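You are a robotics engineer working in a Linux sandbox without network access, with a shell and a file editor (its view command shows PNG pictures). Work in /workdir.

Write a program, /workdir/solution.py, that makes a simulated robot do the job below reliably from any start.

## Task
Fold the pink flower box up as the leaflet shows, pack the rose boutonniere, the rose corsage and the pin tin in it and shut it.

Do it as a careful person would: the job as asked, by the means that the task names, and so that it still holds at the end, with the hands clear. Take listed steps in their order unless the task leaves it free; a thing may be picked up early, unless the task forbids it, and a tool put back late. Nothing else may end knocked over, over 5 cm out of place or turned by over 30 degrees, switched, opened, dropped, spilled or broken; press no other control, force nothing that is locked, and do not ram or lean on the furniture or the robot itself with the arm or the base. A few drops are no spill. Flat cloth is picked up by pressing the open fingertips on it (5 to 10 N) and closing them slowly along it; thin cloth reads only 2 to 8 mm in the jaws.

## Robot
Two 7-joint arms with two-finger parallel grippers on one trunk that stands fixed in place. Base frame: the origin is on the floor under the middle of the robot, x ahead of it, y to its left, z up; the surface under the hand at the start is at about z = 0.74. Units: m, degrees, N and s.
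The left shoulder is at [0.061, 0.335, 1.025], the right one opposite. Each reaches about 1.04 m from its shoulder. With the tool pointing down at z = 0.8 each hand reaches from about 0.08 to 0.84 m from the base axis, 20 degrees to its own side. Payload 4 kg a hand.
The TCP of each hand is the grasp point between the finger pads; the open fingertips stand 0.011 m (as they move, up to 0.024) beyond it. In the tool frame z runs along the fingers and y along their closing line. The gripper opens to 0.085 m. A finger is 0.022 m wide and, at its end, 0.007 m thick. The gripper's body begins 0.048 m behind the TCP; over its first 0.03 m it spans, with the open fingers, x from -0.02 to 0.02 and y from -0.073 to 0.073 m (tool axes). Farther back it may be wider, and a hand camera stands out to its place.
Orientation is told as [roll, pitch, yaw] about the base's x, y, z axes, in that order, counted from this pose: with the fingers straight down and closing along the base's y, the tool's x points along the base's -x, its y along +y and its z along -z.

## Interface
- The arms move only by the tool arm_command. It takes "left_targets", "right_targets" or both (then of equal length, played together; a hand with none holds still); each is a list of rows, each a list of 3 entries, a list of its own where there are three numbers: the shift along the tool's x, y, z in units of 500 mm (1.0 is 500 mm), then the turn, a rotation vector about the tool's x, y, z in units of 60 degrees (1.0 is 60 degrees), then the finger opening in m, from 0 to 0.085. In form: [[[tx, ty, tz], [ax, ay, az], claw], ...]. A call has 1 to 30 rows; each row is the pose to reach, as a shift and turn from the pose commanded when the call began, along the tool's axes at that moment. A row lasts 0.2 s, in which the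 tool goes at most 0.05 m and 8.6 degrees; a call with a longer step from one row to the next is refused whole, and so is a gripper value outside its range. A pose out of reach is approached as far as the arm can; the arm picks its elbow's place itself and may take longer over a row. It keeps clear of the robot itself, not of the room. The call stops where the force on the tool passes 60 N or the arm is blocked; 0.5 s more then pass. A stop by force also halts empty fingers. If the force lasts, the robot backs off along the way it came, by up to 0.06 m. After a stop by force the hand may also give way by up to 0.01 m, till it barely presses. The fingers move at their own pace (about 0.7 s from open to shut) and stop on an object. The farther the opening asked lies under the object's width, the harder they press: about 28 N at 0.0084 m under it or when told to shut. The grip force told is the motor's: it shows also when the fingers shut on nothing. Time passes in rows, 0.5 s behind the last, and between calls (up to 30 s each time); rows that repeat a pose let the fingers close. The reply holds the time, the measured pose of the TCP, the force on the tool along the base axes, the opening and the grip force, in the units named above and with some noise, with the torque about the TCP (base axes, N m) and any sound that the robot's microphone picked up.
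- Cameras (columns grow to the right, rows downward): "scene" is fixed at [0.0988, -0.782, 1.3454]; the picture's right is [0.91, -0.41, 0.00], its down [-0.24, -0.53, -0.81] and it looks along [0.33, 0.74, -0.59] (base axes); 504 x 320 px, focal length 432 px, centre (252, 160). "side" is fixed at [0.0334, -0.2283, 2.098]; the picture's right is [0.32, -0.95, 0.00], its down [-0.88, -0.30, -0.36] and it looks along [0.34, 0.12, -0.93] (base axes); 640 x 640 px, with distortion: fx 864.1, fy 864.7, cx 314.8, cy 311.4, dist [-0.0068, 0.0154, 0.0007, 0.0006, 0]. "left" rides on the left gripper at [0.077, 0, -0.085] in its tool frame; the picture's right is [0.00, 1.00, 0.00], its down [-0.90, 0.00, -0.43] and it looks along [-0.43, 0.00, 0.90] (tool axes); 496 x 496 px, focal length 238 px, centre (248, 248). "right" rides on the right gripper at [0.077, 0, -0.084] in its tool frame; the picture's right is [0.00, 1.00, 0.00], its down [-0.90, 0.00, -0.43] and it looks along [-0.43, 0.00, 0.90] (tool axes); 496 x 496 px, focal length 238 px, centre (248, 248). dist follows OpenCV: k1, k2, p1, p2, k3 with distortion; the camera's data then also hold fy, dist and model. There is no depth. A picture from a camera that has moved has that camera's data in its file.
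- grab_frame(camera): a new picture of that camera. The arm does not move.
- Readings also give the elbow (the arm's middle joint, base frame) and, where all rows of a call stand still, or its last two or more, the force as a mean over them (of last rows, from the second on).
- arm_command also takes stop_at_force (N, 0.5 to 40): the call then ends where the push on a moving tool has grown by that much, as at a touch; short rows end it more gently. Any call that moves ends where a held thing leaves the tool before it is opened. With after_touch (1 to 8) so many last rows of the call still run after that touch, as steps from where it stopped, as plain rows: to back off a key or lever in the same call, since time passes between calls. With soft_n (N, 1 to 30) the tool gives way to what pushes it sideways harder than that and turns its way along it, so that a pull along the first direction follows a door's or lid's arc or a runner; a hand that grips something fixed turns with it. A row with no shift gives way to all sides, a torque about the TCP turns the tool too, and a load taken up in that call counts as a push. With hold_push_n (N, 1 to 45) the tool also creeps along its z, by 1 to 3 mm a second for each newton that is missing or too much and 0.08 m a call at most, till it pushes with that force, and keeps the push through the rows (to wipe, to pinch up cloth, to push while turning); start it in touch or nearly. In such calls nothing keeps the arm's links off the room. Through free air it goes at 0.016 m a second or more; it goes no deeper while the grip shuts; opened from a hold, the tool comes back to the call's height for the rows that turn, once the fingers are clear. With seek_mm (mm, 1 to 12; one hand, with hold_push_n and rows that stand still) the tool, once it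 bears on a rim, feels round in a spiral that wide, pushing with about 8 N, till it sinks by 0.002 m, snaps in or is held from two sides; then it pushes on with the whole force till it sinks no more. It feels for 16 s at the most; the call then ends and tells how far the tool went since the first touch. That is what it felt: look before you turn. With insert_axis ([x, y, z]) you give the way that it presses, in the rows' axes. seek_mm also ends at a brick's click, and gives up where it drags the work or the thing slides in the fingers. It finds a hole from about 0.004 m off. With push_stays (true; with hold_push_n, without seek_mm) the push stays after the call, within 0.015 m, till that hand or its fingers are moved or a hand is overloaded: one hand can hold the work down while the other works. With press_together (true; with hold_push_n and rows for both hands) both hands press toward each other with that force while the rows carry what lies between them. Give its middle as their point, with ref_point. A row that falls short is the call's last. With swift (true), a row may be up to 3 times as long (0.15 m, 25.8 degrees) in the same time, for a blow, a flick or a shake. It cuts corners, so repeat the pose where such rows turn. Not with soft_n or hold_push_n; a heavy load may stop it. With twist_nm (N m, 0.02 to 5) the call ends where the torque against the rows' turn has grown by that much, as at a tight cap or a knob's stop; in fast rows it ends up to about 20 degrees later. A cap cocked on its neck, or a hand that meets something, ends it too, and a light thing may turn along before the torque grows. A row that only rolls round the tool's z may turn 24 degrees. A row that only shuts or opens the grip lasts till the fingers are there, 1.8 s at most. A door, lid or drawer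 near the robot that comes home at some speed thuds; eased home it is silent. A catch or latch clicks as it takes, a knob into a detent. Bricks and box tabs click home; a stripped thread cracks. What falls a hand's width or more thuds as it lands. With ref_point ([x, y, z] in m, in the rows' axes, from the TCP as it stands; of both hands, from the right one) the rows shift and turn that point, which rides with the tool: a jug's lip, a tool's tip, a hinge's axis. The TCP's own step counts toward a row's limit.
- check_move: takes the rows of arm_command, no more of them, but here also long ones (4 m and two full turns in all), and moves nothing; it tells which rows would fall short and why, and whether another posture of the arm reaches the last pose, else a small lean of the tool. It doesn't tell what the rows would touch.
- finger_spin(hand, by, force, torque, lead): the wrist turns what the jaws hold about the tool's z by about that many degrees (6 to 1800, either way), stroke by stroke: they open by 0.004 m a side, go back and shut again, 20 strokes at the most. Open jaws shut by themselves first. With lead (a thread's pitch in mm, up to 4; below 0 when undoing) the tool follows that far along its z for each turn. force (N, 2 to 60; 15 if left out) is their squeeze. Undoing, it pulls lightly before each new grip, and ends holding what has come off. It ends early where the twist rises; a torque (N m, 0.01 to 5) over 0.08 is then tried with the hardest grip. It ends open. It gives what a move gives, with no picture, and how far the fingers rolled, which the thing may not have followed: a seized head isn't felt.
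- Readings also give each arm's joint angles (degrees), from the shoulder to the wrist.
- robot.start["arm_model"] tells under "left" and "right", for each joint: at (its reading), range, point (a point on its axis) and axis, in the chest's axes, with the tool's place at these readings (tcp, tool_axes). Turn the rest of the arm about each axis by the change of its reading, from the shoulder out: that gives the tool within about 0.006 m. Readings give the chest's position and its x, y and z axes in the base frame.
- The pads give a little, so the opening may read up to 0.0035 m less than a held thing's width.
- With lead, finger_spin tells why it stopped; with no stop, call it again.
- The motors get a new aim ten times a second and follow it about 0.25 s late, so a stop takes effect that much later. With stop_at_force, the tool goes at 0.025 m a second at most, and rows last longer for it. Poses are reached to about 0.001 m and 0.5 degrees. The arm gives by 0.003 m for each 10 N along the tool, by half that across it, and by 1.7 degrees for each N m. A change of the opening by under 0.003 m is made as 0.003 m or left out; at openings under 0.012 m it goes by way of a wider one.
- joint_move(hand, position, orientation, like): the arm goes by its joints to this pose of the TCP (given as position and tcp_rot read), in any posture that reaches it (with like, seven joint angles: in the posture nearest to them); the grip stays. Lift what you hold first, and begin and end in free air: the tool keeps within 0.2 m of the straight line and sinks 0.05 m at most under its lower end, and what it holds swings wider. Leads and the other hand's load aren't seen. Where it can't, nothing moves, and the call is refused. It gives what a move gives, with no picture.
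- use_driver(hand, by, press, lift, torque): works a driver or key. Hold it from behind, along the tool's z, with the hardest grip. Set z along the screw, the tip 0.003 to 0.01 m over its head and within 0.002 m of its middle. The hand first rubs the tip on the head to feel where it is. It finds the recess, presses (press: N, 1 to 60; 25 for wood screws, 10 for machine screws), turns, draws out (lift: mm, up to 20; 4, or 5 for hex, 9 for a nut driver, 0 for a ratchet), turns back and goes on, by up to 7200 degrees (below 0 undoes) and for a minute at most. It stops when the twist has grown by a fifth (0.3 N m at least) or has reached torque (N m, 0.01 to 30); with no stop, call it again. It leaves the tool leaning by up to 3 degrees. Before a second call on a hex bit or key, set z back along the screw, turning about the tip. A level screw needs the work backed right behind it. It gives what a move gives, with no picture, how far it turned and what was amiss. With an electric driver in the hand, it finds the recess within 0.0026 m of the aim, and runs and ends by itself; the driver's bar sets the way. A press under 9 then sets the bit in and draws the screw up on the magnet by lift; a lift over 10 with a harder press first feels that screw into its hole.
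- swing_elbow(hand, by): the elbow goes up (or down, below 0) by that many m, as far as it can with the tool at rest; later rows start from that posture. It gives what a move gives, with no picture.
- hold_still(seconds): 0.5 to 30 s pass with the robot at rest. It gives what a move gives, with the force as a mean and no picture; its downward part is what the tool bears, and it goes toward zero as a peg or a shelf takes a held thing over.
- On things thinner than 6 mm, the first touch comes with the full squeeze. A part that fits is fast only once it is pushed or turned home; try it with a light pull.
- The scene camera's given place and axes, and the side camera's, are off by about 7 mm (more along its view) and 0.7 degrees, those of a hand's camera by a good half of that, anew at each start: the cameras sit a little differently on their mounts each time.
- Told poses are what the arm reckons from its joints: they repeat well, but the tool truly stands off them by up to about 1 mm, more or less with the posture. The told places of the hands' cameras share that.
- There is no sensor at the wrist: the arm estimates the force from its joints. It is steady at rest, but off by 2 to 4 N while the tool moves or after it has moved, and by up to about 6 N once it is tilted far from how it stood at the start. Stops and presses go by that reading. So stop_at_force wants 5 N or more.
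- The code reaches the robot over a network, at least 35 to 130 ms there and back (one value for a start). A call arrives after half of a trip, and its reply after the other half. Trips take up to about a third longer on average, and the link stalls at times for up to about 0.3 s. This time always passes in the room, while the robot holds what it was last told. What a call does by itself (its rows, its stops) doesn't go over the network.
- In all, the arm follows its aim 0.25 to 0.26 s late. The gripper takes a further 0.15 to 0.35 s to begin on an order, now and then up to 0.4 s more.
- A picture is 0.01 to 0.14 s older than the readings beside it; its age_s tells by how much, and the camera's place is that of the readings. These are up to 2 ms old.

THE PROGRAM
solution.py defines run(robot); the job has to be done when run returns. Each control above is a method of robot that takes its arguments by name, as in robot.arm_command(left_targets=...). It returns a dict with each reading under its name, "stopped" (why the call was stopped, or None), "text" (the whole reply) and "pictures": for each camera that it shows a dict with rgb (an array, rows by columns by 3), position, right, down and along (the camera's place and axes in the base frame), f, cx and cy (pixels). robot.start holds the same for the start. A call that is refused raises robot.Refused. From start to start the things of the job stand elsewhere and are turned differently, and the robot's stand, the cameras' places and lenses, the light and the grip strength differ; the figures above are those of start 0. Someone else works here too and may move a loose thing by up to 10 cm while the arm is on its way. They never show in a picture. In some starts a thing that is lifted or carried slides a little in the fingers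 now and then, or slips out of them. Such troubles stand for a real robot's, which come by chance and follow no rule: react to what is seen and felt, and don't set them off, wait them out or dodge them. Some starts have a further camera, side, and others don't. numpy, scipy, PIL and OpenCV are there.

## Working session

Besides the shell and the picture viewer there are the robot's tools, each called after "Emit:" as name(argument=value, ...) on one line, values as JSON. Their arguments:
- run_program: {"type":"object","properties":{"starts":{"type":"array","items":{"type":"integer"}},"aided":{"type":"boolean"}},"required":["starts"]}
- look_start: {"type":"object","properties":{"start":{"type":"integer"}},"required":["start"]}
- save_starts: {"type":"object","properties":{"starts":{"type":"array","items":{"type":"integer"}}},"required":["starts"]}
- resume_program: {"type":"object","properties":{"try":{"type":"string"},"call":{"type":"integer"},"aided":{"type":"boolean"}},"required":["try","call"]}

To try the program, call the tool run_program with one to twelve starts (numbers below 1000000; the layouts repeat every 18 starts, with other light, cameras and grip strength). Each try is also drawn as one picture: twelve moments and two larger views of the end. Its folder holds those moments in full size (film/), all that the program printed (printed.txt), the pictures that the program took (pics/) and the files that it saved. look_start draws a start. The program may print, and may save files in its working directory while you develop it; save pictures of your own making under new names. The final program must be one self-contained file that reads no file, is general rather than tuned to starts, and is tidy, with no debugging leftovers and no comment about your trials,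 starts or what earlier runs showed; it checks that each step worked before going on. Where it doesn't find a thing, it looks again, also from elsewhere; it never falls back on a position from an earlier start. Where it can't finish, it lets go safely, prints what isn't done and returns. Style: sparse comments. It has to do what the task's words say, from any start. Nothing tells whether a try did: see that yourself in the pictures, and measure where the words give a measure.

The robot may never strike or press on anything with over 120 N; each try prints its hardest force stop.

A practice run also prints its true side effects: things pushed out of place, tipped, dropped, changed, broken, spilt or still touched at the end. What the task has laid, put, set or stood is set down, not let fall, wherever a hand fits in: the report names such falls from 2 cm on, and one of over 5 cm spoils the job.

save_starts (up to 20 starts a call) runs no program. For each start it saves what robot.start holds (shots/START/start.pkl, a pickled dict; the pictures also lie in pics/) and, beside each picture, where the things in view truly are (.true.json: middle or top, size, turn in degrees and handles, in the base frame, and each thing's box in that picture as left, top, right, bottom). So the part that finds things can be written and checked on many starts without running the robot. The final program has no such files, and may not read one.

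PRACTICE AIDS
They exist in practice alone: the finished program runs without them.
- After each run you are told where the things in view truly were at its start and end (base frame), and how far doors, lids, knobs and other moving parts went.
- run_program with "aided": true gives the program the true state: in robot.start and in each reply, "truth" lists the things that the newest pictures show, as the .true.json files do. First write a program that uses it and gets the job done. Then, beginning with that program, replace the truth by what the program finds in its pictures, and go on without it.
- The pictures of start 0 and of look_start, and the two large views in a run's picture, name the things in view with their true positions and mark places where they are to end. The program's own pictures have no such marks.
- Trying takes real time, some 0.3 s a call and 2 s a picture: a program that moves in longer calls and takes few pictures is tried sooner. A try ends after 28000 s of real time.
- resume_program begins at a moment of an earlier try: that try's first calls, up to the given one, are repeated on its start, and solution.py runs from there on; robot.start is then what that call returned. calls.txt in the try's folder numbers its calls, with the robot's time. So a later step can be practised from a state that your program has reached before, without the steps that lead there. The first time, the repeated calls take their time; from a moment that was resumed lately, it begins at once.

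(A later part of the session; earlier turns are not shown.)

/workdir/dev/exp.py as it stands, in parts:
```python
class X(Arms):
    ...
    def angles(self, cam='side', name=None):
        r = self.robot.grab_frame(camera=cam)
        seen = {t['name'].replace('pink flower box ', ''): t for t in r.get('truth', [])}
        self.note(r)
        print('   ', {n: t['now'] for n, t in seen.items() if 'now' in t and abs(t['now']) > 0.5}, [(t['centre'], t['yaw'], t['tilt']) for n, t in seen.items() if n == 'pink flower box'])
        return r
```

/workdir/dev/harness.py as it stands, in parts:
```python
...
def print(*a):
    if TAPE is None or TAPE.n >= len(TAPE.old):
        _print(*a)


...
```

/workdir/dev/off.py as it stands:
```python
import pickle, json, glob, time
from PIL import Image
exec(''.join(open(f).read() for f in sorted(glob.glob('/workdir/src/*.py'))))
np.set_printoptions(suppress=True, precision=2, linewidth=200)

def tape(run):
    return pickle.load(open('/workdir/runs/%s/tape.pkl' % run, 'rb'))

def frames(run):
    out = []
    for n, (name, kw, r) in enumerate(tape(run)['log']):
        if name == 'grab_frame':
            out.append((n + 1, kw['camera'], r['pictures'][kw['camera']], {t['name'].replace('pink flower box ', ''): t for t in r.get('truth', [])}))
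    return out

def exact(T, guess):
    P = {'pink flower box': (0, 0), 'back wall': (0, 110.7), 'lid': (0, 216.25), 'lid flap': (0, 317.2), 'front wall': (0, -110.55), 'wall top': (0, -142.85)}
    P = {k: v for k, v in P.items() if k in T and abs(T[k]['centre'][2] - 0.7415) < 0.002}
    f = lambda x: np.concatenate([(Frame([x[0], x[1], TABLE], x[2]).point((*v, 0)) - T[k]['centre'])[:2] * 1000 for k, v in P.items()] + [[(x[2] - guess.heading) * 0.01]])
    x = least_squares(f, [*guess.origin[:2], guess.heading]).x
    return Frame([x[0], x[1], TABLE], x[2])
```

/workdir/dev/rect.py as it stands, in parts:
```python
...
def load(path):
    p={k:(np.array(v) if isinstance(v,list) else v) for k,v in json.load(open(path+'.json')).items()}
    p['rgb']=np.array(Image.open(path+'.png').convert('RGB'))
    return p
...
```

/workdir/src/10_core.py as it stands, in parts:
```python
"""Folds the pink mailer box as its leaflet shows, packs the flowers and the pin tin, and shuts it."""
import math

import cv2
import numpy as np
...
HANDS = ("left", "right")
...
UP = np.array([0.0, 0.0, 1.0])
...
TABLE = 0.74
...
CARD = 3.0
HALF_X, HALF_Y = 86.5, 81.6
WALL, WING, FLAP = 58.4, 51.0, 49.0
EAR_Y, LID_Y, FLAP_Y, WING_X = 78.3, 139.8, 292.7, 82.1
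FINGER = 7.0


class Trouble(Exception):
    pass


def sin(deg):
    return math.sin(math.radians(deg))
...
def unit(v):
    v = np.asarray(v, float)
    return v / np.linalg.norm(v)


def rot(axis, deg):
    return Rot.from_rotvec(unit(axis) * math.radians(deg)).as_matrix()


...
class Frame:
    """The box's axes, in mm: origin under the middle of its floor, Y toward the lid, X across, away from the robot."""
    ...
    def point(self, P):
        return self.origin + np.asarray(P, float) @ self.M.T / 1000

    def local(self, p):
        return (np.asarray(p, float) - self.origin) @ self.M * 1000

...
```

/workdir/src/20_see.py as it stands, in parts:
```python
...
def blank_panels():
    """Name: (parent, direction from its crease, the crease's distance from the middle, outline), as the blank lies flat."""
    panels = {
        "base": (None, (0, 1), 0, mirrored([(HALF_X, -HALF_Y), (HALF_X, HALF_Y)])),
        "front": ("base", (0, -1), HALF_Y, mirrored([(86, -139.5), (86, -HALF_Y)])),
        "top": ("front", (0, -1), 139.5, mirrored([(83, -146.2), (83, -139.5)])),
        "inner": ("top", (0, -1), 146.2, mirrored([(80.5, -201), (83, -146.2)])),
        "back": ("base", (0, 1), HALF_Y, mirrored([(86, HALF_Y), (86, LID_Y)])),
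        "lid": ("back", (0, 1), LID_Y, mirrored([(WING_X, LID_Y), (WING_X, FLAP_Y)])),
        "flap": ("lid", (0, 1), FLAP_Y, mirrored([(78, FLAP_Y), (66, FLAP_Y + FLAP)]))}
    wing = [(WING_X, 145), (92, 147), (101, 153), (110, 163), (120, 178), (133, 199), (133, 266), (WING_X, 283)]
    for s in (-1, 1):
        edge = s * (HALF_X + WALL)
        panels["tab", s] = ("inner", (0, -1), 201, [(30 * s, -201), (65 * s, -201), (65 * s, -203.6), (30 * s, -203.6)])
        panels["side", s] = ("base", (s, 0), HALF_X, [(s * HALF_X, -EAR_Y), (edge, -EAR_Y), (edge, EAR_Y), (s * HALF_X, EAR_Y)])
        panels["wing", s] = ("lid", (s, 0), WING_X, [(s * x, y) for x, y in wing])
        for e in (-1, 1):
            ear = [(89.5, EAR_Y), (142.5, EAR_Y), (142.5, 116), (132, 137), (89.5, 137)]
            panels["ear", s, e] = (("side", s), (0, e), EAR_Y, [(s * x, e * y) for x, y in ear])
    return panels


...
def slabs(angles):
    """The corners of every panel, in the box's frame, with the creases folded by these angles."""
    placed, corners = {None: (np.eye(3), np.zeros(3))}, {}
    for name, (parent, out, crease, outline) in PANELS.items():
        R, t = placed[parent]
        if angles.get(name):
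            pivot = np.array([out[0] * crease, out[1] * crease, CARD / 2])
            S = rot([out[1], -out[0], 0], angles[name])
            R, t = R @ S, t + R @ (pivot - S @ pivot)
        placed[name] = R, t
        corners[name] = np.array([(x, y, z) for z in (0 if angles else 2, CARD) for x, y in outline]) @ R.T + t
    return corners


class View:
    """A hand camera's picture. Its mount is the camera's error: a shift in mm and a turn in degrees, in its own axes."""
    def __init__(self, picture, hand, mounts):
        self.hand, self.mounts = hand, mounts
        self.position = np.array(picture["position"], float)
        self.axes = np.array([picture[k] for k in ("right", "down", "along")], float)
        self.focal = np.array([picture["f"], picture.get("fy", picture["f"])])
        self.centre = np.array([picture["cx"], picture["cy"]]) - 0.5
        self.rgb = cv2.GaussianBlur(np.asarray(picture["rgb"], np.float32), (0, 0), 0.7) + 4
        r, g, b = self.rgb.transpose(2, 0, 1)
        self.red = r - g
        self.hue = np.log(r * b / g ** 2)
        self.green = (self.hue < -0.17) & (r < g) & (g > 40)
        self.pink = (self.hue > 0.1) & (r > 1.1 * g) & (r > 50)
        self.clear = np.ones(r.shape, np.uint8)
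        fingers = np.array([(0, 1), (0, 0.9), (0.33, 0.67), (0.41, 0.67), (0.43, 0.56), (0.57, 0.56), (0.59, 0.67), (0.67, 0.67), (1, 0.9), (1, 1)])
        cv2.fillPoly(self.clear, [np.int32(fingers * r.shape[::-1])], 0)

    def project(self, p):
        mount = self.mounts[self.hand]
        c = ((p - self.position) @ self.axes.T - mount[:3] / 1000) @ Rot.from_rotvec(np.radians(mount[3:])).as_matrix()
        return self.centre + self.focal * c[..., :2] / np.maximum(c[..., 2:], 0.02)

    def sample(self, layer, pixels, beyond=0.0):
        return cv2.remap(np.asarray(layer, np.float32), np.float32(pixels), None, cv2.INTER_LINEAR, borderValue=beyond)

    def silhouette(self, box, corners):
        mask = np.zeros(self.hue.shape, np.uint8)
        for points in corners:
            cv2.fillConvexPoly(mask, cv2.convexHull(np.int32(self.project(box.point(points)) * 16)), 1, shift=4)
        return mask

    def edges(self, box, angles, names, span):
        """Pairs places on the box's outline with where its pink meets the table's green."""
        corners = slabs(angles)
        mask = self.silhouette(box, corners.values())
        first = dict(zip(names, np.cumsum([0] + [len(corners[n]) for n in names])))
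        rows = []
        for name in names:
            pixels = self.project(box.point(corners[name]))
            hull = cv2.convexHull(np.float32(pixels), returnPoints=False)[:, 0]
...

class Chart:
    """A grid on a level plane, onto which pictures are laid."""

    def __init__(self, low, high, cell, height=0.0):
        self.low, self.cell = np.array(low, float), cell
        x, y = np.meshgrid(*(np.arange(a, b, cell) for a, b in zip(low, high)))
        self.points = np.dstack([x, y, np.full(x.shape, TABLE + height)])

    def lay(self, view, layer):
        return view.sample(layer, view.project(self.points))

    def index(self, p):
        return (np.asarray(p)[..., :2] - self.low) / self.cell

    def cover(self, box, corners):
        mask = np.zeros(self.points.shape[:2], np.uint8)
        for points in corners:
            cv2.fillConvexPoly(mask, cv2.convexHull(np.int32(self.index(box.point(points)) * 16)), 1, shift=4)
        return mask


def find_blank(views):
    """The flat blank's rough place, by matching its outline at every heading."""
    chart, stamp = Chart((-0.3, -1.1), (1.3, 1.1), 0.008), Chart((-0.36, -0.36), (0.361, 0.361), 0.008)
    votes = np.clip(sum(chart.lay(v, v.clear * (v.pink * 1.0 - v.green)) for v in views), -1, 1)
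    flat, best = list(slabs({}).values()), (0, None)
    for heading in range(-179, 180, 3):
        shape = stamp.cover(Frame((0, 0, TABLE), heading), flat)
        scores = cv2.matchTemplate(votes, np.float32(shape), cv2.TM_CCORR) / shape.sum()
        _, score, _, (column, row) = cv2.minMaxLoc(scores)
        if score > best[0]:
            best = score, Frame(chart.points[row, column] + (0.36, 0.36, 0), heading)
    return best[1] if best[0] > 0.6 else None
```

```bash
cd /workdir; python3 - <<'E'
import pickle,glob,collections,re
C=collections.Counter(); ex={}
for f in sorted(glob.glob('runs/*/tape.pkl')):
    if not any(k in f for k in ('020','021','022','024','028','029','030','012','015')): continue
    for n,(nm,kw,r) in enumerate(pickle.load(open(f,'rb'))['log']):
        if isinstance(r,tuple): continue
        k=(str(r['stopped'])[:100],)+tuple(re.sub(r'[\d.]+','#',l)[:150] for l in r['text'].split('\n') if not l.startswith(('stops so far','t:','left_','right_','chest')) and l.strip())
        C[k]+=1; ex[k]=(f[5:8],n+1)
for k,v in C.items(): print(v,ex[k],k)
print(r.keys())
E
python3 - <<'E'
exec(open('/workdir/dev/off.py').read())
for run in ('030_start14','030_start16'):
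    hv=[f for f in frames(run) if f[1] in HANDS]
    v=View(hv[7][2],hv[7][1],{h:np.zeros(6) for h in HANDS})
    print(np.histogram(v.hue[150:260,180:320],np.arange(-1.4,0.8,0.1))[0])
    v=View(hv[4][2],hv[4][1],{h:np.zeros(6) for h in HANDS})
    print(np.histogram(v.hue[:300],np.arange(-1.4,0.8,0.1))[0])
E
```

```text
442 ('030', 29) ('None', 'taken')
233 ('030', 31) ('None', "left joints allow a turn about the tool's z of: [#, -#]")
80 ('030', 5) ('None',)
605 ('030', 34) ('None', "right joints allow a turn about the tool's z of: [#, -#]")
1 ('015', 48) ('None', 'right hand out of reach, approached as far as the arm can: row # (row #: joint # at its end (# is at the shoulder); short by # m and # degrees)', "right joints allow a turn about the tool's z of: [#, -#]")
4 ('028', 144) ('None', "right joints allow a turn about the tool's z of: [#, -#]", 'heard: click, click')
5 ('030', 3) ('None', "left joints allow a turn about the tool's z of: [#, -#]", "right joints allow a turn about the tool's z of: [#, -#]")
1 ('029', 16) ('None', 'right hand out of reach, approached as far as the arm can: row # (row #: the arm would meet the other arm; short by # m and # degrees)', "right joints allow a turn about the tool's z of: [#, -#]")
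1 ('030', 35) ('None', 'right hand out of reach, approached as far as the arm can: row # (row #: joint # at its end (# is at the shoulder); short by # m and # degrees)', "left joints allow a turn about the tool's z of: [#, -#]", "right joints allow a turn about the tool's z of: [#, -#]")
[   0    0    0   16  254  559  612  412  293  357 9786   92   97  530  109   98  124  187  798  783  215]
[    0     0     0     0     0     2    26    51    86  1150 56370 12638  1885  1794   771  1154 51039 21824    10     0     0]
[   0    0    0    6  295  346  558  429  467  485 9029  169  114  631  140  108  141  217 1106  941  173]
[    0     0     0    39   143   165   113    74    70  5262 60921 10453  1654  3038   741   966 43207 21952     2     0     0]Traceback (most recent call last):
  File "<stdin>", line 10, in <module>
AttributeError: 'tuple' object has no attribute 'keys'
```

```bash
cd /workdir; python3 - <<'E'
s=open('src/20_see.py').read()
s=s.replace("[(80.5, -201), (83, -146.2)]","[(80.8, -201.3), (83.3, -146.2)]")
s=s.replace("(110, 163), (120, 178), (133, 199), (133, 266), (WING_X, 283)]","(110, 163), (120.5, 178), (132.1, 199), (132.1, 266), (WING_X, 286)]")
s=s.replace("edge = s * (HALF_X + WALL)","edge = s * 144.4")
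s=s.replace("(65 * s, -203.6), (30 * s, -203.6)","(65 * s, -204), (30 * s, -204)")
s=s.replace("(142.5, 116), (132, 137), (89.5, 137)]","(142.5, 117), (132, 138), (89.5, 138)]")
s=s.replace('''        corners[name] = np.array([(x, y, z) for z in (0 if angles else 2, CARD) for x, y in outline]) @ R.T + t
    return corners
''','''        corners[name] = np.array([(x, y, z) for z in (0 if angles else 2, CARD) for x, y in outline]) @ R.T + t
    R, t = placed["back" if angles.get("tipped") else "base"]
    return {name: (points - t) @ R for name, points in corners.items()}
''')
s=s.replace('''        self.green = (self.hue < -0.17) & (r < g) & (g > 40)
''','''        self.leaf = self.hue < -0.65
        self.green = (self.hue < -0.17) & ~self.leaf & (r < g) & (g > 30)
''')
i=s.index("    def edges("); j=s.index("class Chart")
s=s[:i]+'''    def edges(self, box, angles, span):
        """Pairs places on the box's outline with where its pink meets the table's green; also counts the places in view."""
        corners = slabs(angles)
        rows, first = [], 0
        for points in corners.values():
            pixels = self.project(box.point(points))
            hull = cv2.convexHull(np.float32(pixels), returnPoints=False)[:, 0]
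            for i, j in zip(hull, np.roll(hull, -1)):
                d = pixels[j] - pixels[i]
                n = min(int(np.linalg.norm(d) / 4), 60)
                rows += [(first + i, first + j, (k + 0.5) / n, *unit([d[1], -d[0]])) for k in range(n)]
            first += len(points)
        rows = np.array(rows)
        ends, share, normal = rows[:, :2].astype(int), rows[:, 2:3], rows[:, 3:]
        at = self.project(box.point(between(corners, ends, share)))
        steps = np.arange(-span - 3, span + 3.1, 0.5)
        line = at[:, None] + normal[:, None] * steps[:, None]
        exposed = self.sample(self.silhouette(box, corners.values()), line, 1)[:, (steps > 2) & (steps < 6)].max(1) == 0
        exposed &= self.sample(self.clear, line).min(1) > 0.99
        red, pink, green = (self.sample(layer, line) for layer in (self.red, self.pink, self.green))
        fall = (red[:, 4:-8] - red[:, 8:-4]) * (pink[:, :-12] > 0.5) * (green[:, 12:] > 0.5)
        k = fall.argmax(1)
        part = red[np.arange(len(at))[:, None], k[:, None] + np.arange(13)]
        inside = np.clip((part - part[:, -1:]) / np.maximum(part[:, :1] - part[:, -1:], 1), 0, 1)
        seen = at + normal * (steps[k] + 0.5 * (inside.sum(1) - 0.5))[:, None]
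        keep = exposed & (fall.max(1) > 12)
        in_view = keep | exposed & ((pink + green)[:, [0, -1]].min(1) > 0.5)
        return ends[keep], share[keep], normal[keep], seen[keep], int(in_view.sum())

    def shows_out(self, box, angles, name, slack):
        """Whether a panel is seen standing out where it would at this slack angle."""
        folded = cv2.dilate(self.silhouette(box, slabs(angles).values()), np.ones((7, 7), np.uint8))
        region = (self.silhouette(box, [slabs({**angles, name: slack})[name]]) > folded) & (self.clear > 0)
        return self.pink[region].sum() > 0.5 * region.sum() > 20


def between(corners, ends, share):
    points = np.vstack(list(corners.values()))
    return points[ends[:, 0]] * (1 - share) + points[ends[:, 1]] * share


def fit_box(views, box, angles, free=(), mounts=None):
    """Lays the box's outline on the pictures; frees its place, some creases and, if given, the cameras' mounts.

    Returns the place, the angles and the share of the outline that was found there."""
    def unpack(x):
        if mounts:
            mounts.update(zip(HANDS, x[-12:].reshape(2, 6)))
        return Frame([x[0] / 1000, x[1] / 1000, TABLE], x[2]), {**angles, **dict(zip(free, x[3:]))}

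    def misses(x):
        place, folds = unpack(x)
        corners = slabs(folds)
        return np.concatenate([((view.project(place.point(between(corners, ends, share))) - seen) * normal).sum(1)
                               for view, (ends, share, normal, seen, _) in zip(views, pairs)])

    x = np.r_[box.origin[:2] * 1000, box.heading, [angles[n] for n in free], np.zeros(12 if mounts else 0)]
    weight = np.r_[0.2, 0.2, 0.4, [0.25] * len(free), [0.3, 0.3, 0.15, 3, 3, 3] * 2 if mounts else []]
    start = x.copy()
    for span in (14, 7, 3, 3):
        pairs = [view.edges(*unpack(x), span) for view in views]
        x = least_squares(lambda x: np.r_[misses(x), (x - start) * weight], x, loss="cauchy", f_scale=span / 5, x_scale="jac", max_nfev=10).x
    found = (np.abs(misses(x)) < 2).sum() / max(60, sum(p[-1] for p in pairs))
    return (*unpack(x), found)


'''+s[j:]
i=s.index("def find_blank")
s=s[:i]+'''def search_box(views, near, angles, headings):
    """The box's rough place, by matching its shape all over the table, at these headings."""
    chart, stamp = Chart((-0.3, -1.1), (1.3, 1.1), 0.008), Chart((-0.36, -0.36), (0.361, 0.361), 0.008)
    votes = [chart.lay(v, v.clear * (v.pink * 1.0 - v.green)) for v in views]
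    corners, best = slabs(angles).values(), (-np.inf, None)
    for heading in headings:
        box, scores = Frame(near, heading), 0
        for view, vote in zip(views, votes):
            shape = stamp.cover(view.onto_table(box.point(points)) - box.origin for points in corners)
            scores = scores + cv2.matchTemplate(vote, np.float32(shape), cv2.TM_CCORR)
        _, score, _, (column, row) = cv2.minMaxLoc(scores)
        if score > best[0]:
            best = score, Frame(chart.points[row, column] + (0.36, 0.36, 0), heading)
    return best[1]


def spot_items(view, box, angles, item):
    """The places and directions (toward the head) of what looks like this item."""
    centre = view.position[:2]
    chart = Chart(centre - 0.5, centre + 0.5, 0.0015, item.seen_at / 1000)
    grown = cv2.dilate(view.silhouette(box, slabs(angles).values()), np.ones((9, 9), np.uint8))
    level = np.median(view.rgb[view.green][:, 0]) if view.green.any() else 255
    pale = (np.abs(view.hue) < 0.17) & (view.rgb[..., 0] > 1.2 * level)
    mask = np.uint8(chart.lay(view, (view.pink if item.pink else pale) & (view.clear > grown)) > 0.5)
    ground = chart.lay(view, view.green | view.leaf) > 0.5
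    whole = chart.lay(view, view.clear) > 0.99
    found = []
    for contour in cv2.findContours(cv2.morphologyEx(mask, cv2.MORPH_CLOSE, np.ones((3, 3))), cv2.RETR_EXTERNAL, cv2.CHAIN_APPROX_NONE)[0]:
        if not item.area[0] < cv2.contourArea(contour) * 1.5 ** 2 < item.area[1]:
            continue
        blob = cv2.drawContours(np.zeros_like(mask), [contour], 0, 1, -1)
        inner, outer = (cv2.dilate(blob, np.ones((n, n))) for n in (5, 11))
        points = chart.points[blob > 0][:, :2]
        middle = points.mean(0)
        spread, axes = np.linalg.eigh(np.cov((points - middle).T * 1000))
        if ground[outer > inner].mean() < 0.45 or not whole[inner > 0].all() or not item.spread[0] < spread[0] ** 0.5 < item.spread[1]:
            continue
        axis = axes[:, 1]
        along = (points - middle) @ axis
        if (along ** 3).sum() > 0:
            axis, along = -axis, -along
        if item.from_tail:
            stem = points[along < along.min() + 0.03]
            middle = stem.mean(0) + axis * (item.from_tail / 1000 - 0.015)
        found.append((np.array([*middle, TABLE]), np.array([*axis, 0])))
    return found
'''
s=s.replace('''    def cover(self, box, corners):
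        mask = np.zeros(self.points.shape[:2], np.uint8)
        for points in corners:
            cv2.fillConvexPoly(mask, cv2.convexHull(np.int32(self.index(box.point(points)) * 16)), 1, shift=4)
''','''    def cover(self, shapes):
        mask = np.zeros(self.points.shape[:2], np.uint8)
        for points in shapes:
            cv2.fillConvexPoly(mask, cv2.convexHull(np.int32(self.index(points) * 16)), 1, shift=4)
''')
s=s.replace('''    def sample(self, layer''','''    def onto_table(self, p):
        return self.position + (p - self.position) * (self.position[2] - TABLE) / np.maximum(self.position[2] - p[:, 2:], 0.03)

    def sample(self, layer''')
open('src/20_see.py','w').write(s)

c=open('src/10_core.py').read()
c=c.replace("import math\n","import math\nfrom collections import namedtuple\n")
c=c.replace('''FINGER = 7.0
''','''FINGER = 7.0

# How each item looks from above (mm), where it is gripped, and where in the box the fingers set it down.
Item = namedtuple("Item", "name pink seen_at area spread from_tail width approach place")
ITEMS = (Item("rose boutonniere", False, 9, (600, 1900), (3.5, 9.8), 25, 12, 36, (34, -8)),
         Item("rose corsage", True, 20, (800, 2500), (5.0, 12.0), 0, 42, 66, (-21, -14)),
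         Item("pin tin", False, 12, (1500, 3600), (11.0, 15.0), 0, 50, 74, (21, 44)))
''')
open('src/10_core.py','w').write(c)
E
cat > /tmp/t.py <<'E'
exec(open('/workdir/dev/off.py').read())
for run in ('030_start14','030_start16'):
    fr=frames(run); T={}
    for f in fr[:9]: T.update(f[3])
    hv=[f for f in fr if f[1] in HANDS]
    mounts={h:np.zeros(6) for h in HANDS}
    V=[View(f[2],f[1],mounts) for f in hv]
    t=time.time(); b0=search_box(V[:2],(0.5,0,TABLE),{},range(-178,180,4)); t1=time.time()
    b,a,found=fit_box(V[:6],b0,{},mounts=mounts)
    tr=exact(T,b)
    print(run,'coarse',tr.local(b0.origin),round(b0.heading-tr.heading,1),'fine',tr.local(b.origin),round(b.heading-tr.heading,2),round(found,2),mounts['left'],mounts['right'],round(t1-t,1),round(time.time()-t1,1))
    for it in ITEMS:
        c=np.array(T[it.name]['centre']); y=T[it.name]['yaw']; M=rot(UP,y)
        for k,v in enumerate(V):
            for p,ax in spot_items(v,b,{},it):
                print('  ',it.name,k,((p-c)@M*1000)[:2],round((math.degrees(math.atan2(ax[1],ax[0]))-y+180)%360-180))
E
python3 /tmp/t.py
```

```text
030_start14 coarse [-4.27  6.67  0.  ] 0.6 fine [0.96 0.59 0.  ] -0.04 1.0 [ 1.79 -3.46  0.33  0.01  0.05 -0.15] [ 0.86 -4.99  3.45 -0.13  0.26  0.61] 0.2 0.3
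   rose boutonniere 1 [-12.27   0.79] 2
   rose boutonniere 6 [-11.79   0.77] 0
   rose corsage 0 [-0.89 -0.01] 175
   rose corsage 7 [-0.2  0.3] -4
   pin tin 1 [-1.25  2.18] 167
   pin tin 8 [-0.87  0.55] -153
030_start16 coarse [ 3.33 -3.99  0.  ] -1.2 fine [0.53 0.77 0.  ] 0.01 0.99 [-2.24 -1.52 14.89 -0.08  0.16  0.15] [ 3.22  1.57  5.45  0.14  0.3  -0.09] 0.1 0.3
   rose boutonniere 1 [-14.92  -0.19] 4
   rose boutonniere 4 [-13.48  -0.75] -6
   rose boutonniere 6 [-12.12  -1.06] 1
   rose corsage 0 [ 1.37 -1.03] -8
   rose corsage 7 [-0.21  0.62] -4
   pin tin 1 [1.58 1.73] 40
   pin tin 4 [-2.68 -3.7 ] 11
   pin tin 8 [ 0.4 -0.7] 54
```

```bash
cd /workdir; ls -la . src dev; cat build.sh; cat src/10_core.py
```

```text
.:
total 60
drwxr-xr-x  8 agent agent  4096 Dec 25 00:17 .
drwxr-xr-x 22 root  root   4096 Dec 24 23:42 ..
-rwxr-xr-x  1 agent agent   262 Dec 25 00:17 build.sh
drwxr-xr-x  2 agent agent  4096 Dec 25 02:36 dev
drwxr-xr-x  2 agent agent  4096 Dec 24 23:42 pics
drwxr-xr-x 33 agent agent  4096 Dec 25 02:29 runs
drwxr-xr-x 20 agent agent  4096 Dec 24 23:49 shots
-rw-r--r--  1 agent agent 22509 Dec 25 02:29 solution.py
drwxr-xr-x  2 agent agent  4096 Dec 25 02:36 src
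drwxr-xr-x  3 agent agent  4096 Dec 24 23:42 start0

dev:
total 68
drwxr-xr-x 2 agent agent 4096 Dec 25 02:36 .
drwxr-xr-x 8 agent agent 4096 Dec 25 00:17 ..
-rw-r--r-- 1 agent agent 2488 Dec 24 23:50 base.py
-rw-r--r-- 1 agent agent 2899 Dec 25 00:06 exp.py
-rw-r--r-- 1 agent agent 1197 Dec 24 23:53 geo.py
-rw-r--r-- 1 agent agent 3315 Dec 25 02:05 harness.py
-rw-r--r-- 1 agent agent 2612 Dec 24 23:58 kin.py
-rw-r--r-- 1 agent agent 2351 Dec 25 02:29 main.py
-rw-r--r-- 1 agent agent 2870 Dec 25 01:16 main_front.py
-rw-r--r-- 1 agent agent 5899 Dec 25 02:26 main_full.py
-rw-r--r-- 1 agent agent  561 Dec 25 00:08 maps.py
-rw-r--r-- 1 agent agent 1119 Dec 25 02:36 off.py
-rw-r--r-- 1 agent agent 1398 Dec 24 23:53 rect.py
-rw-r--r-- 1 agent agent  484 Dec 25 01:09 show.py
-rw-r--r-- 1 agent agent  587 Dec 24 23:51 t1.py
-rw-r--r-- 1 agent agent 1308 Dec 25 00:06 t2.py

src:
total 44
drwxr-xr-x 2 agent agent  4096 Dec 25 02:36 .
drwxr-xr-x 8 agent agent  4096 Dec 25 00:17 ..
-rw-r--r-- 1 agent agent  8763 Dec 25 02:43 10_core.py
-rw-r--r-- 1 agent agent 11570 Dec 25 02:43 20_see.py
-rw-r--r-- 1 agent agent  8723 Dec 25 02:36 40_fold.py
#!/bin/bash
# usage: build.sh [run_dir call]
cd /workdir
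if [ -n "$1" ]; then R="('$1', $2)"; else R=None; fi
{ cat src/*.py; echo; echo "RESUME = $R"; cat dev/harness.py dev/main.py; } > solution.py
python3 -c "import ast;ast.parse(open('solution.py').read())"
"""Folds the pink mailer box as its leaflet shows, packs the flowers and the pin tin, and shuts it."""
import math
from collections import namedtuple

import cv2
import numpy as np
from scipy.optimize import least_squares
from scipy.spatial.transform import Rotation as Rot

HANDS = ("left", "right")
DOWN = np.diag([-1.0, 1.0, -1.0])
UP = np.array([0.0, 0.0, 1.0])
OPEN = 0.085
TABLE = 0.74
FOLDED, STRETCHED = 0.268, 0.715

# The blank's measures and the fingertip's thickness, in mm.
CARD = 3.0
HALF_X, HALF_Y = 86.5, 81.6
WALL, WING, FLAP = 58.4, 51.0, 49.0
EAR_Y, LID_Y, FLAP_Y, WING_X = 78.3, 139.8, 292.7, 82.1
FINGER = 7.0

# How each item looks from above (mm), where it is gripped, and where in the box the fingers set it down.
Item = namedtuple("Item", "name pink seen_at area spread from_tail width approach place")
ITEMS = (Item("rose boutonniere", False, 9, (600, 1900), (3.5, 9.8), 25, 12, 36, (34, -8)),
         Item("rose corsage", True, 20, (800, 2500), (5.0, 12.0), 0, 42, 66, (-21, -14)),
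         Item("pin tin", False, 12, (1500, 3600), (11.0, 15.0), 0, 50, 74, (21, 44)))


class Trouble(Exception):
    pass


def sin(deg):
    return math.sin(math.radians(deg))


def cos(deg):
    return math.cos(math.radians(deg))


def unit(v):
    v = np.asarray(v, float)
    return v / np.linalg.norm(v)


def rot(axis, deg):
    return Rot.from_rotvec(unit(axis) * math.radians(deg)).as_matrix()


def from_rpy(rpy):
    return Rot.from_euler("xyz", rpy, degrees=True).as_matrix() @ DOWN


def to_rpy(R):
    return Rot.from_matrix(R @ DOWN).as_euler("xyz", degrees=True)


def turn_between(Ra, Rb):
    return math.degrees(Rot.from_matrix(Ra.T @ Rb).magnitude())


def aim(along, camera):
    """Tool axes with the fingers pointing along one direction and the camera standing out toward another."""
    z = unit(along)
    x = unit(camera - z * (z @ camera))
    return np.column_stack([x, np.cross(z, x), z])


def tip_length(gap):
    """How far the fingertips stand beyond the TCP."""
    return math.sqrt(0.05715 ** 2 - (gap / 2 - 0.0052) ** 2) - 0.0328


def other(hand):
    return HANDS[hand == "left"]


class Chain:
    """An arm's kinematics, from the model that the robot tells."""

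    def __init__(self, start, hand):
        model = start["arm_model"][hand]
        C, c = np.array(start["chest axes"]).T, np.array(start["chest position"])
        self.at = np.array(model["at"], float)
        self.limit = np.array(model["range"], float)
        self.point = np.array(model["point"]) @ C.T + c
        self.axis = np.array([unit(C @ a) for a in model["axis"]])
        self.tcp = C @ np.array(model["tcp"]) + c
        self.R = from_rpy(start[hand + "_tcp_rot"])
        self.side = 1 if hand == "left" else -1
        self.shoulder = self.point[1]

    def forward(self, q):
        turns = Rot.from_rotvec(self.axis * np.radians(q - self.at)[:, None]).as_matrix()
        R, t = np.eye(3), np.zeros(3)
        points, axes = np.empty((7, 3)), np.empty((7, 3))
        for i in range(7):
            points[i], axes[i] = R @ self.point[i] + t, R @ self.axis[i]
            t = t + R @ (self.point[i] - turns[i] @ self.point[i])
            R = R @ turns[i]
        return R @ self.tcp + t, R @ self.R, points, axes

    def solve(self, p, R, seed, swivel=0.0):
        q = np.array(seed, float)
        for _ in range(60):
            fp, fR, points, axes = self.forward(q)
            e = np.r_[p - fp, 0.3 * Rot.from_matrix(R @ fR.T).as_rotvec()]
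            J = np.vstack([np.cross(axes, fp - points).T, 0.3 * axes.T])
            inverse = J.T @ np.linalg.inv(J @ J.T + 1e-4 * np.eye(6))
            d = inverse @ e + (np.eye(7) - inverse @ J)[:, 2] * math.radians(swivel - q[2]) * 0.5
            if np.linalg.norm(e) < 3e-4 and np.abs(d).max() < 3e-3:
                break
            q += np.degrees(d * min(1, 0.5 / np.abs(d).max()))
        return q, float(np.linalg.norm(e))

    def extent(self, p, R):
        """The distance from the shoulder to the wrist."""
        return np.linalg.norm(p - 0.31 * R[:, 2] - self.shoulder)

    def posture(self, p, R):
        """Elbow-up joint angles for a pose, or None."""
        wrist = p - 0.31 * R[:, 2] - self.shoulder
        for swivel in (0, -25, 25):
            for roll in (90, -90):
                seed = [-self.side * math.degrees(math.atan2(wrist[1], wrist[0])), 25, swivel, 85, 0, 70, roll]
                q, e = self.solve(p, R, seed, swivel)
                q = (q + 180) % 360 - 180
                if e < 2e-3 and np.all(q > self.limit[:, 0] + 3) and np.all(q < self.limit[:, 1] - 3):
                    return q
        return None


class Arms:
    """Moves both hands through poses (position, axes, opening) given in the base frame."""

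    def __init__(self, robot):
        self.robot = robot
        self.last = robot.start
        self.chain = {h: Chain(robot.start, h) for h in HANDS}
        self.cmd = {h: self.pose(h) for h in HANDS}
        self.claw = {h: min(OPEN, self.gap(h)) for h in HANDS}

    def pose(self, hand):
        return np.array(self.last[hand + "_position"], float), from_rpy(self.last[hand + "_tcp_rot"])

    def gap(self, hand):
        return self.last[hand + "_finger_gap"]

    def force(self, hand):
        return np.array(self.last[hand + "_wrist_force"], float)

    def joints(self, hand):
        return np.array(self.last[hand + "_joint angles"], float)

    def _steps(self, hand, way, step, turn):
        (p, R), claw, poses = self.cmd[hand], self.claw[hand], []
        for q, S, c in way:
            spin = Rot.from_matrix(R.T @ S).as_rotvec()
            n = max(1, math.ceil(max(np.linalg.norm(q - p) / step, math.degrees(np.linalg.norm(spin)) / turn) - 1e-6))
            poses += [(p + (q - p) * k, R @ Rot.from_rotvec(spin * k).as_matrix(), claw + (c - claw) * k)
                      for k in np.arange(1, n + 1) / n]
            p, R, claw = q, S, c
        return poses

    def _rows(self, hand, poses):
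        p, R = self.cmd[hand]
        return [[(R.T @ (q - p) / 0.5).tolist(), (Rot.from_matrix(R.T @ S).as_rotvec() / math.radians(60)).tolist(),
                 float(np.clip(c, 0, OPEN))] for q, S, c in poses]

    def move(self, ways, step=0.03, turn=7.0, rest=0, **options):
        paths = {h: self._steps(h, way, step, turn) for h, way in ways.items()}
        n = max(map(len, paths.values())) + rest
        for path in paths.values():
            path += [path[-1]] * (n - len(path))
        heard = ""
        for part in np.array_split(np.arange(n), math.ceil(n / 30)):
            rows = {h + "_targets": self._rows(h, path[part[0]:part[-1] + 1]) for h, path in paths.items()}
            self.last = self.robot.arm_command(**rows, **options)
            heard += self.last["text"]
            for h, path in paths.items():
                q, S, self.claw[h] = path[part[-1]]
                short = self.last["stopped"] or h + " hand out of reach" in self.last["text"]
                self.cmd[h] = self.pose(h) if short else (q, S)
            if self.last["stopped"]:
                break
        return heard

    def shift(self, hand, by, step=0.03, rest=0, **options):
        p, R = self.cmd[hand]
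        return self.move({hand: [(p + by, R, self.claw[hand])]}, step, rest=rest, **options)

    def grip(self, hand, gap):
        self.move({hand: [(*self.cmd[hand], gap)]}, rest=5)

    def swing(self, hand, pose):
        """Goes to a pose in free air by the joints, into an elbow-up posture."""
        p, R, gap = pose
        like = self.chain[hand].posture(p, R)
        if like is None:
            raise Trouble("a place is out of the %s hand's reach" % hand)
        if abs(gap - self.claw[hand]) > 0.002:
            self.grip(hand, gap)
        self.last = self.robot.joint_move(hand=hand, position=p.tolist(), orientation=to_rpy(R).tolist(), like=like.tolist())
        self.cmd[hand] = self.pose(hand) if self.last["stopped"] else (p, R)


class Frame:
    """The box's axes, in mm: origin under the middle of its floor, Y toward the lid, X across, away from the robot."""

    def __init__(self, origin, heading):
        self.origin = np.array(origin, float)
        self.heading = heading
        Y = np.array([cos(heading), sin(heading), 0.0])
        self.M = np.column_stack([np.cross(Y, UP) * np.sign(Y[1]), Y, UP])

    def point(self, P):
        return self.origin + np.asarray(P, float) @ self.M.T / 1000

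    def local(self, p):
        return (np.asarray(p, float) - self.origin) @ self.M * 1000

    def pose(self, tip, along, camera, gap=0.0):
        R = aim(self.M @ along, self.M @ camera)
        return self.point(tip) - R[:, 2] * tip_length(gap), R, gap

    def moved(self, by):
        return Frame(self.point(by), self.heading)
```

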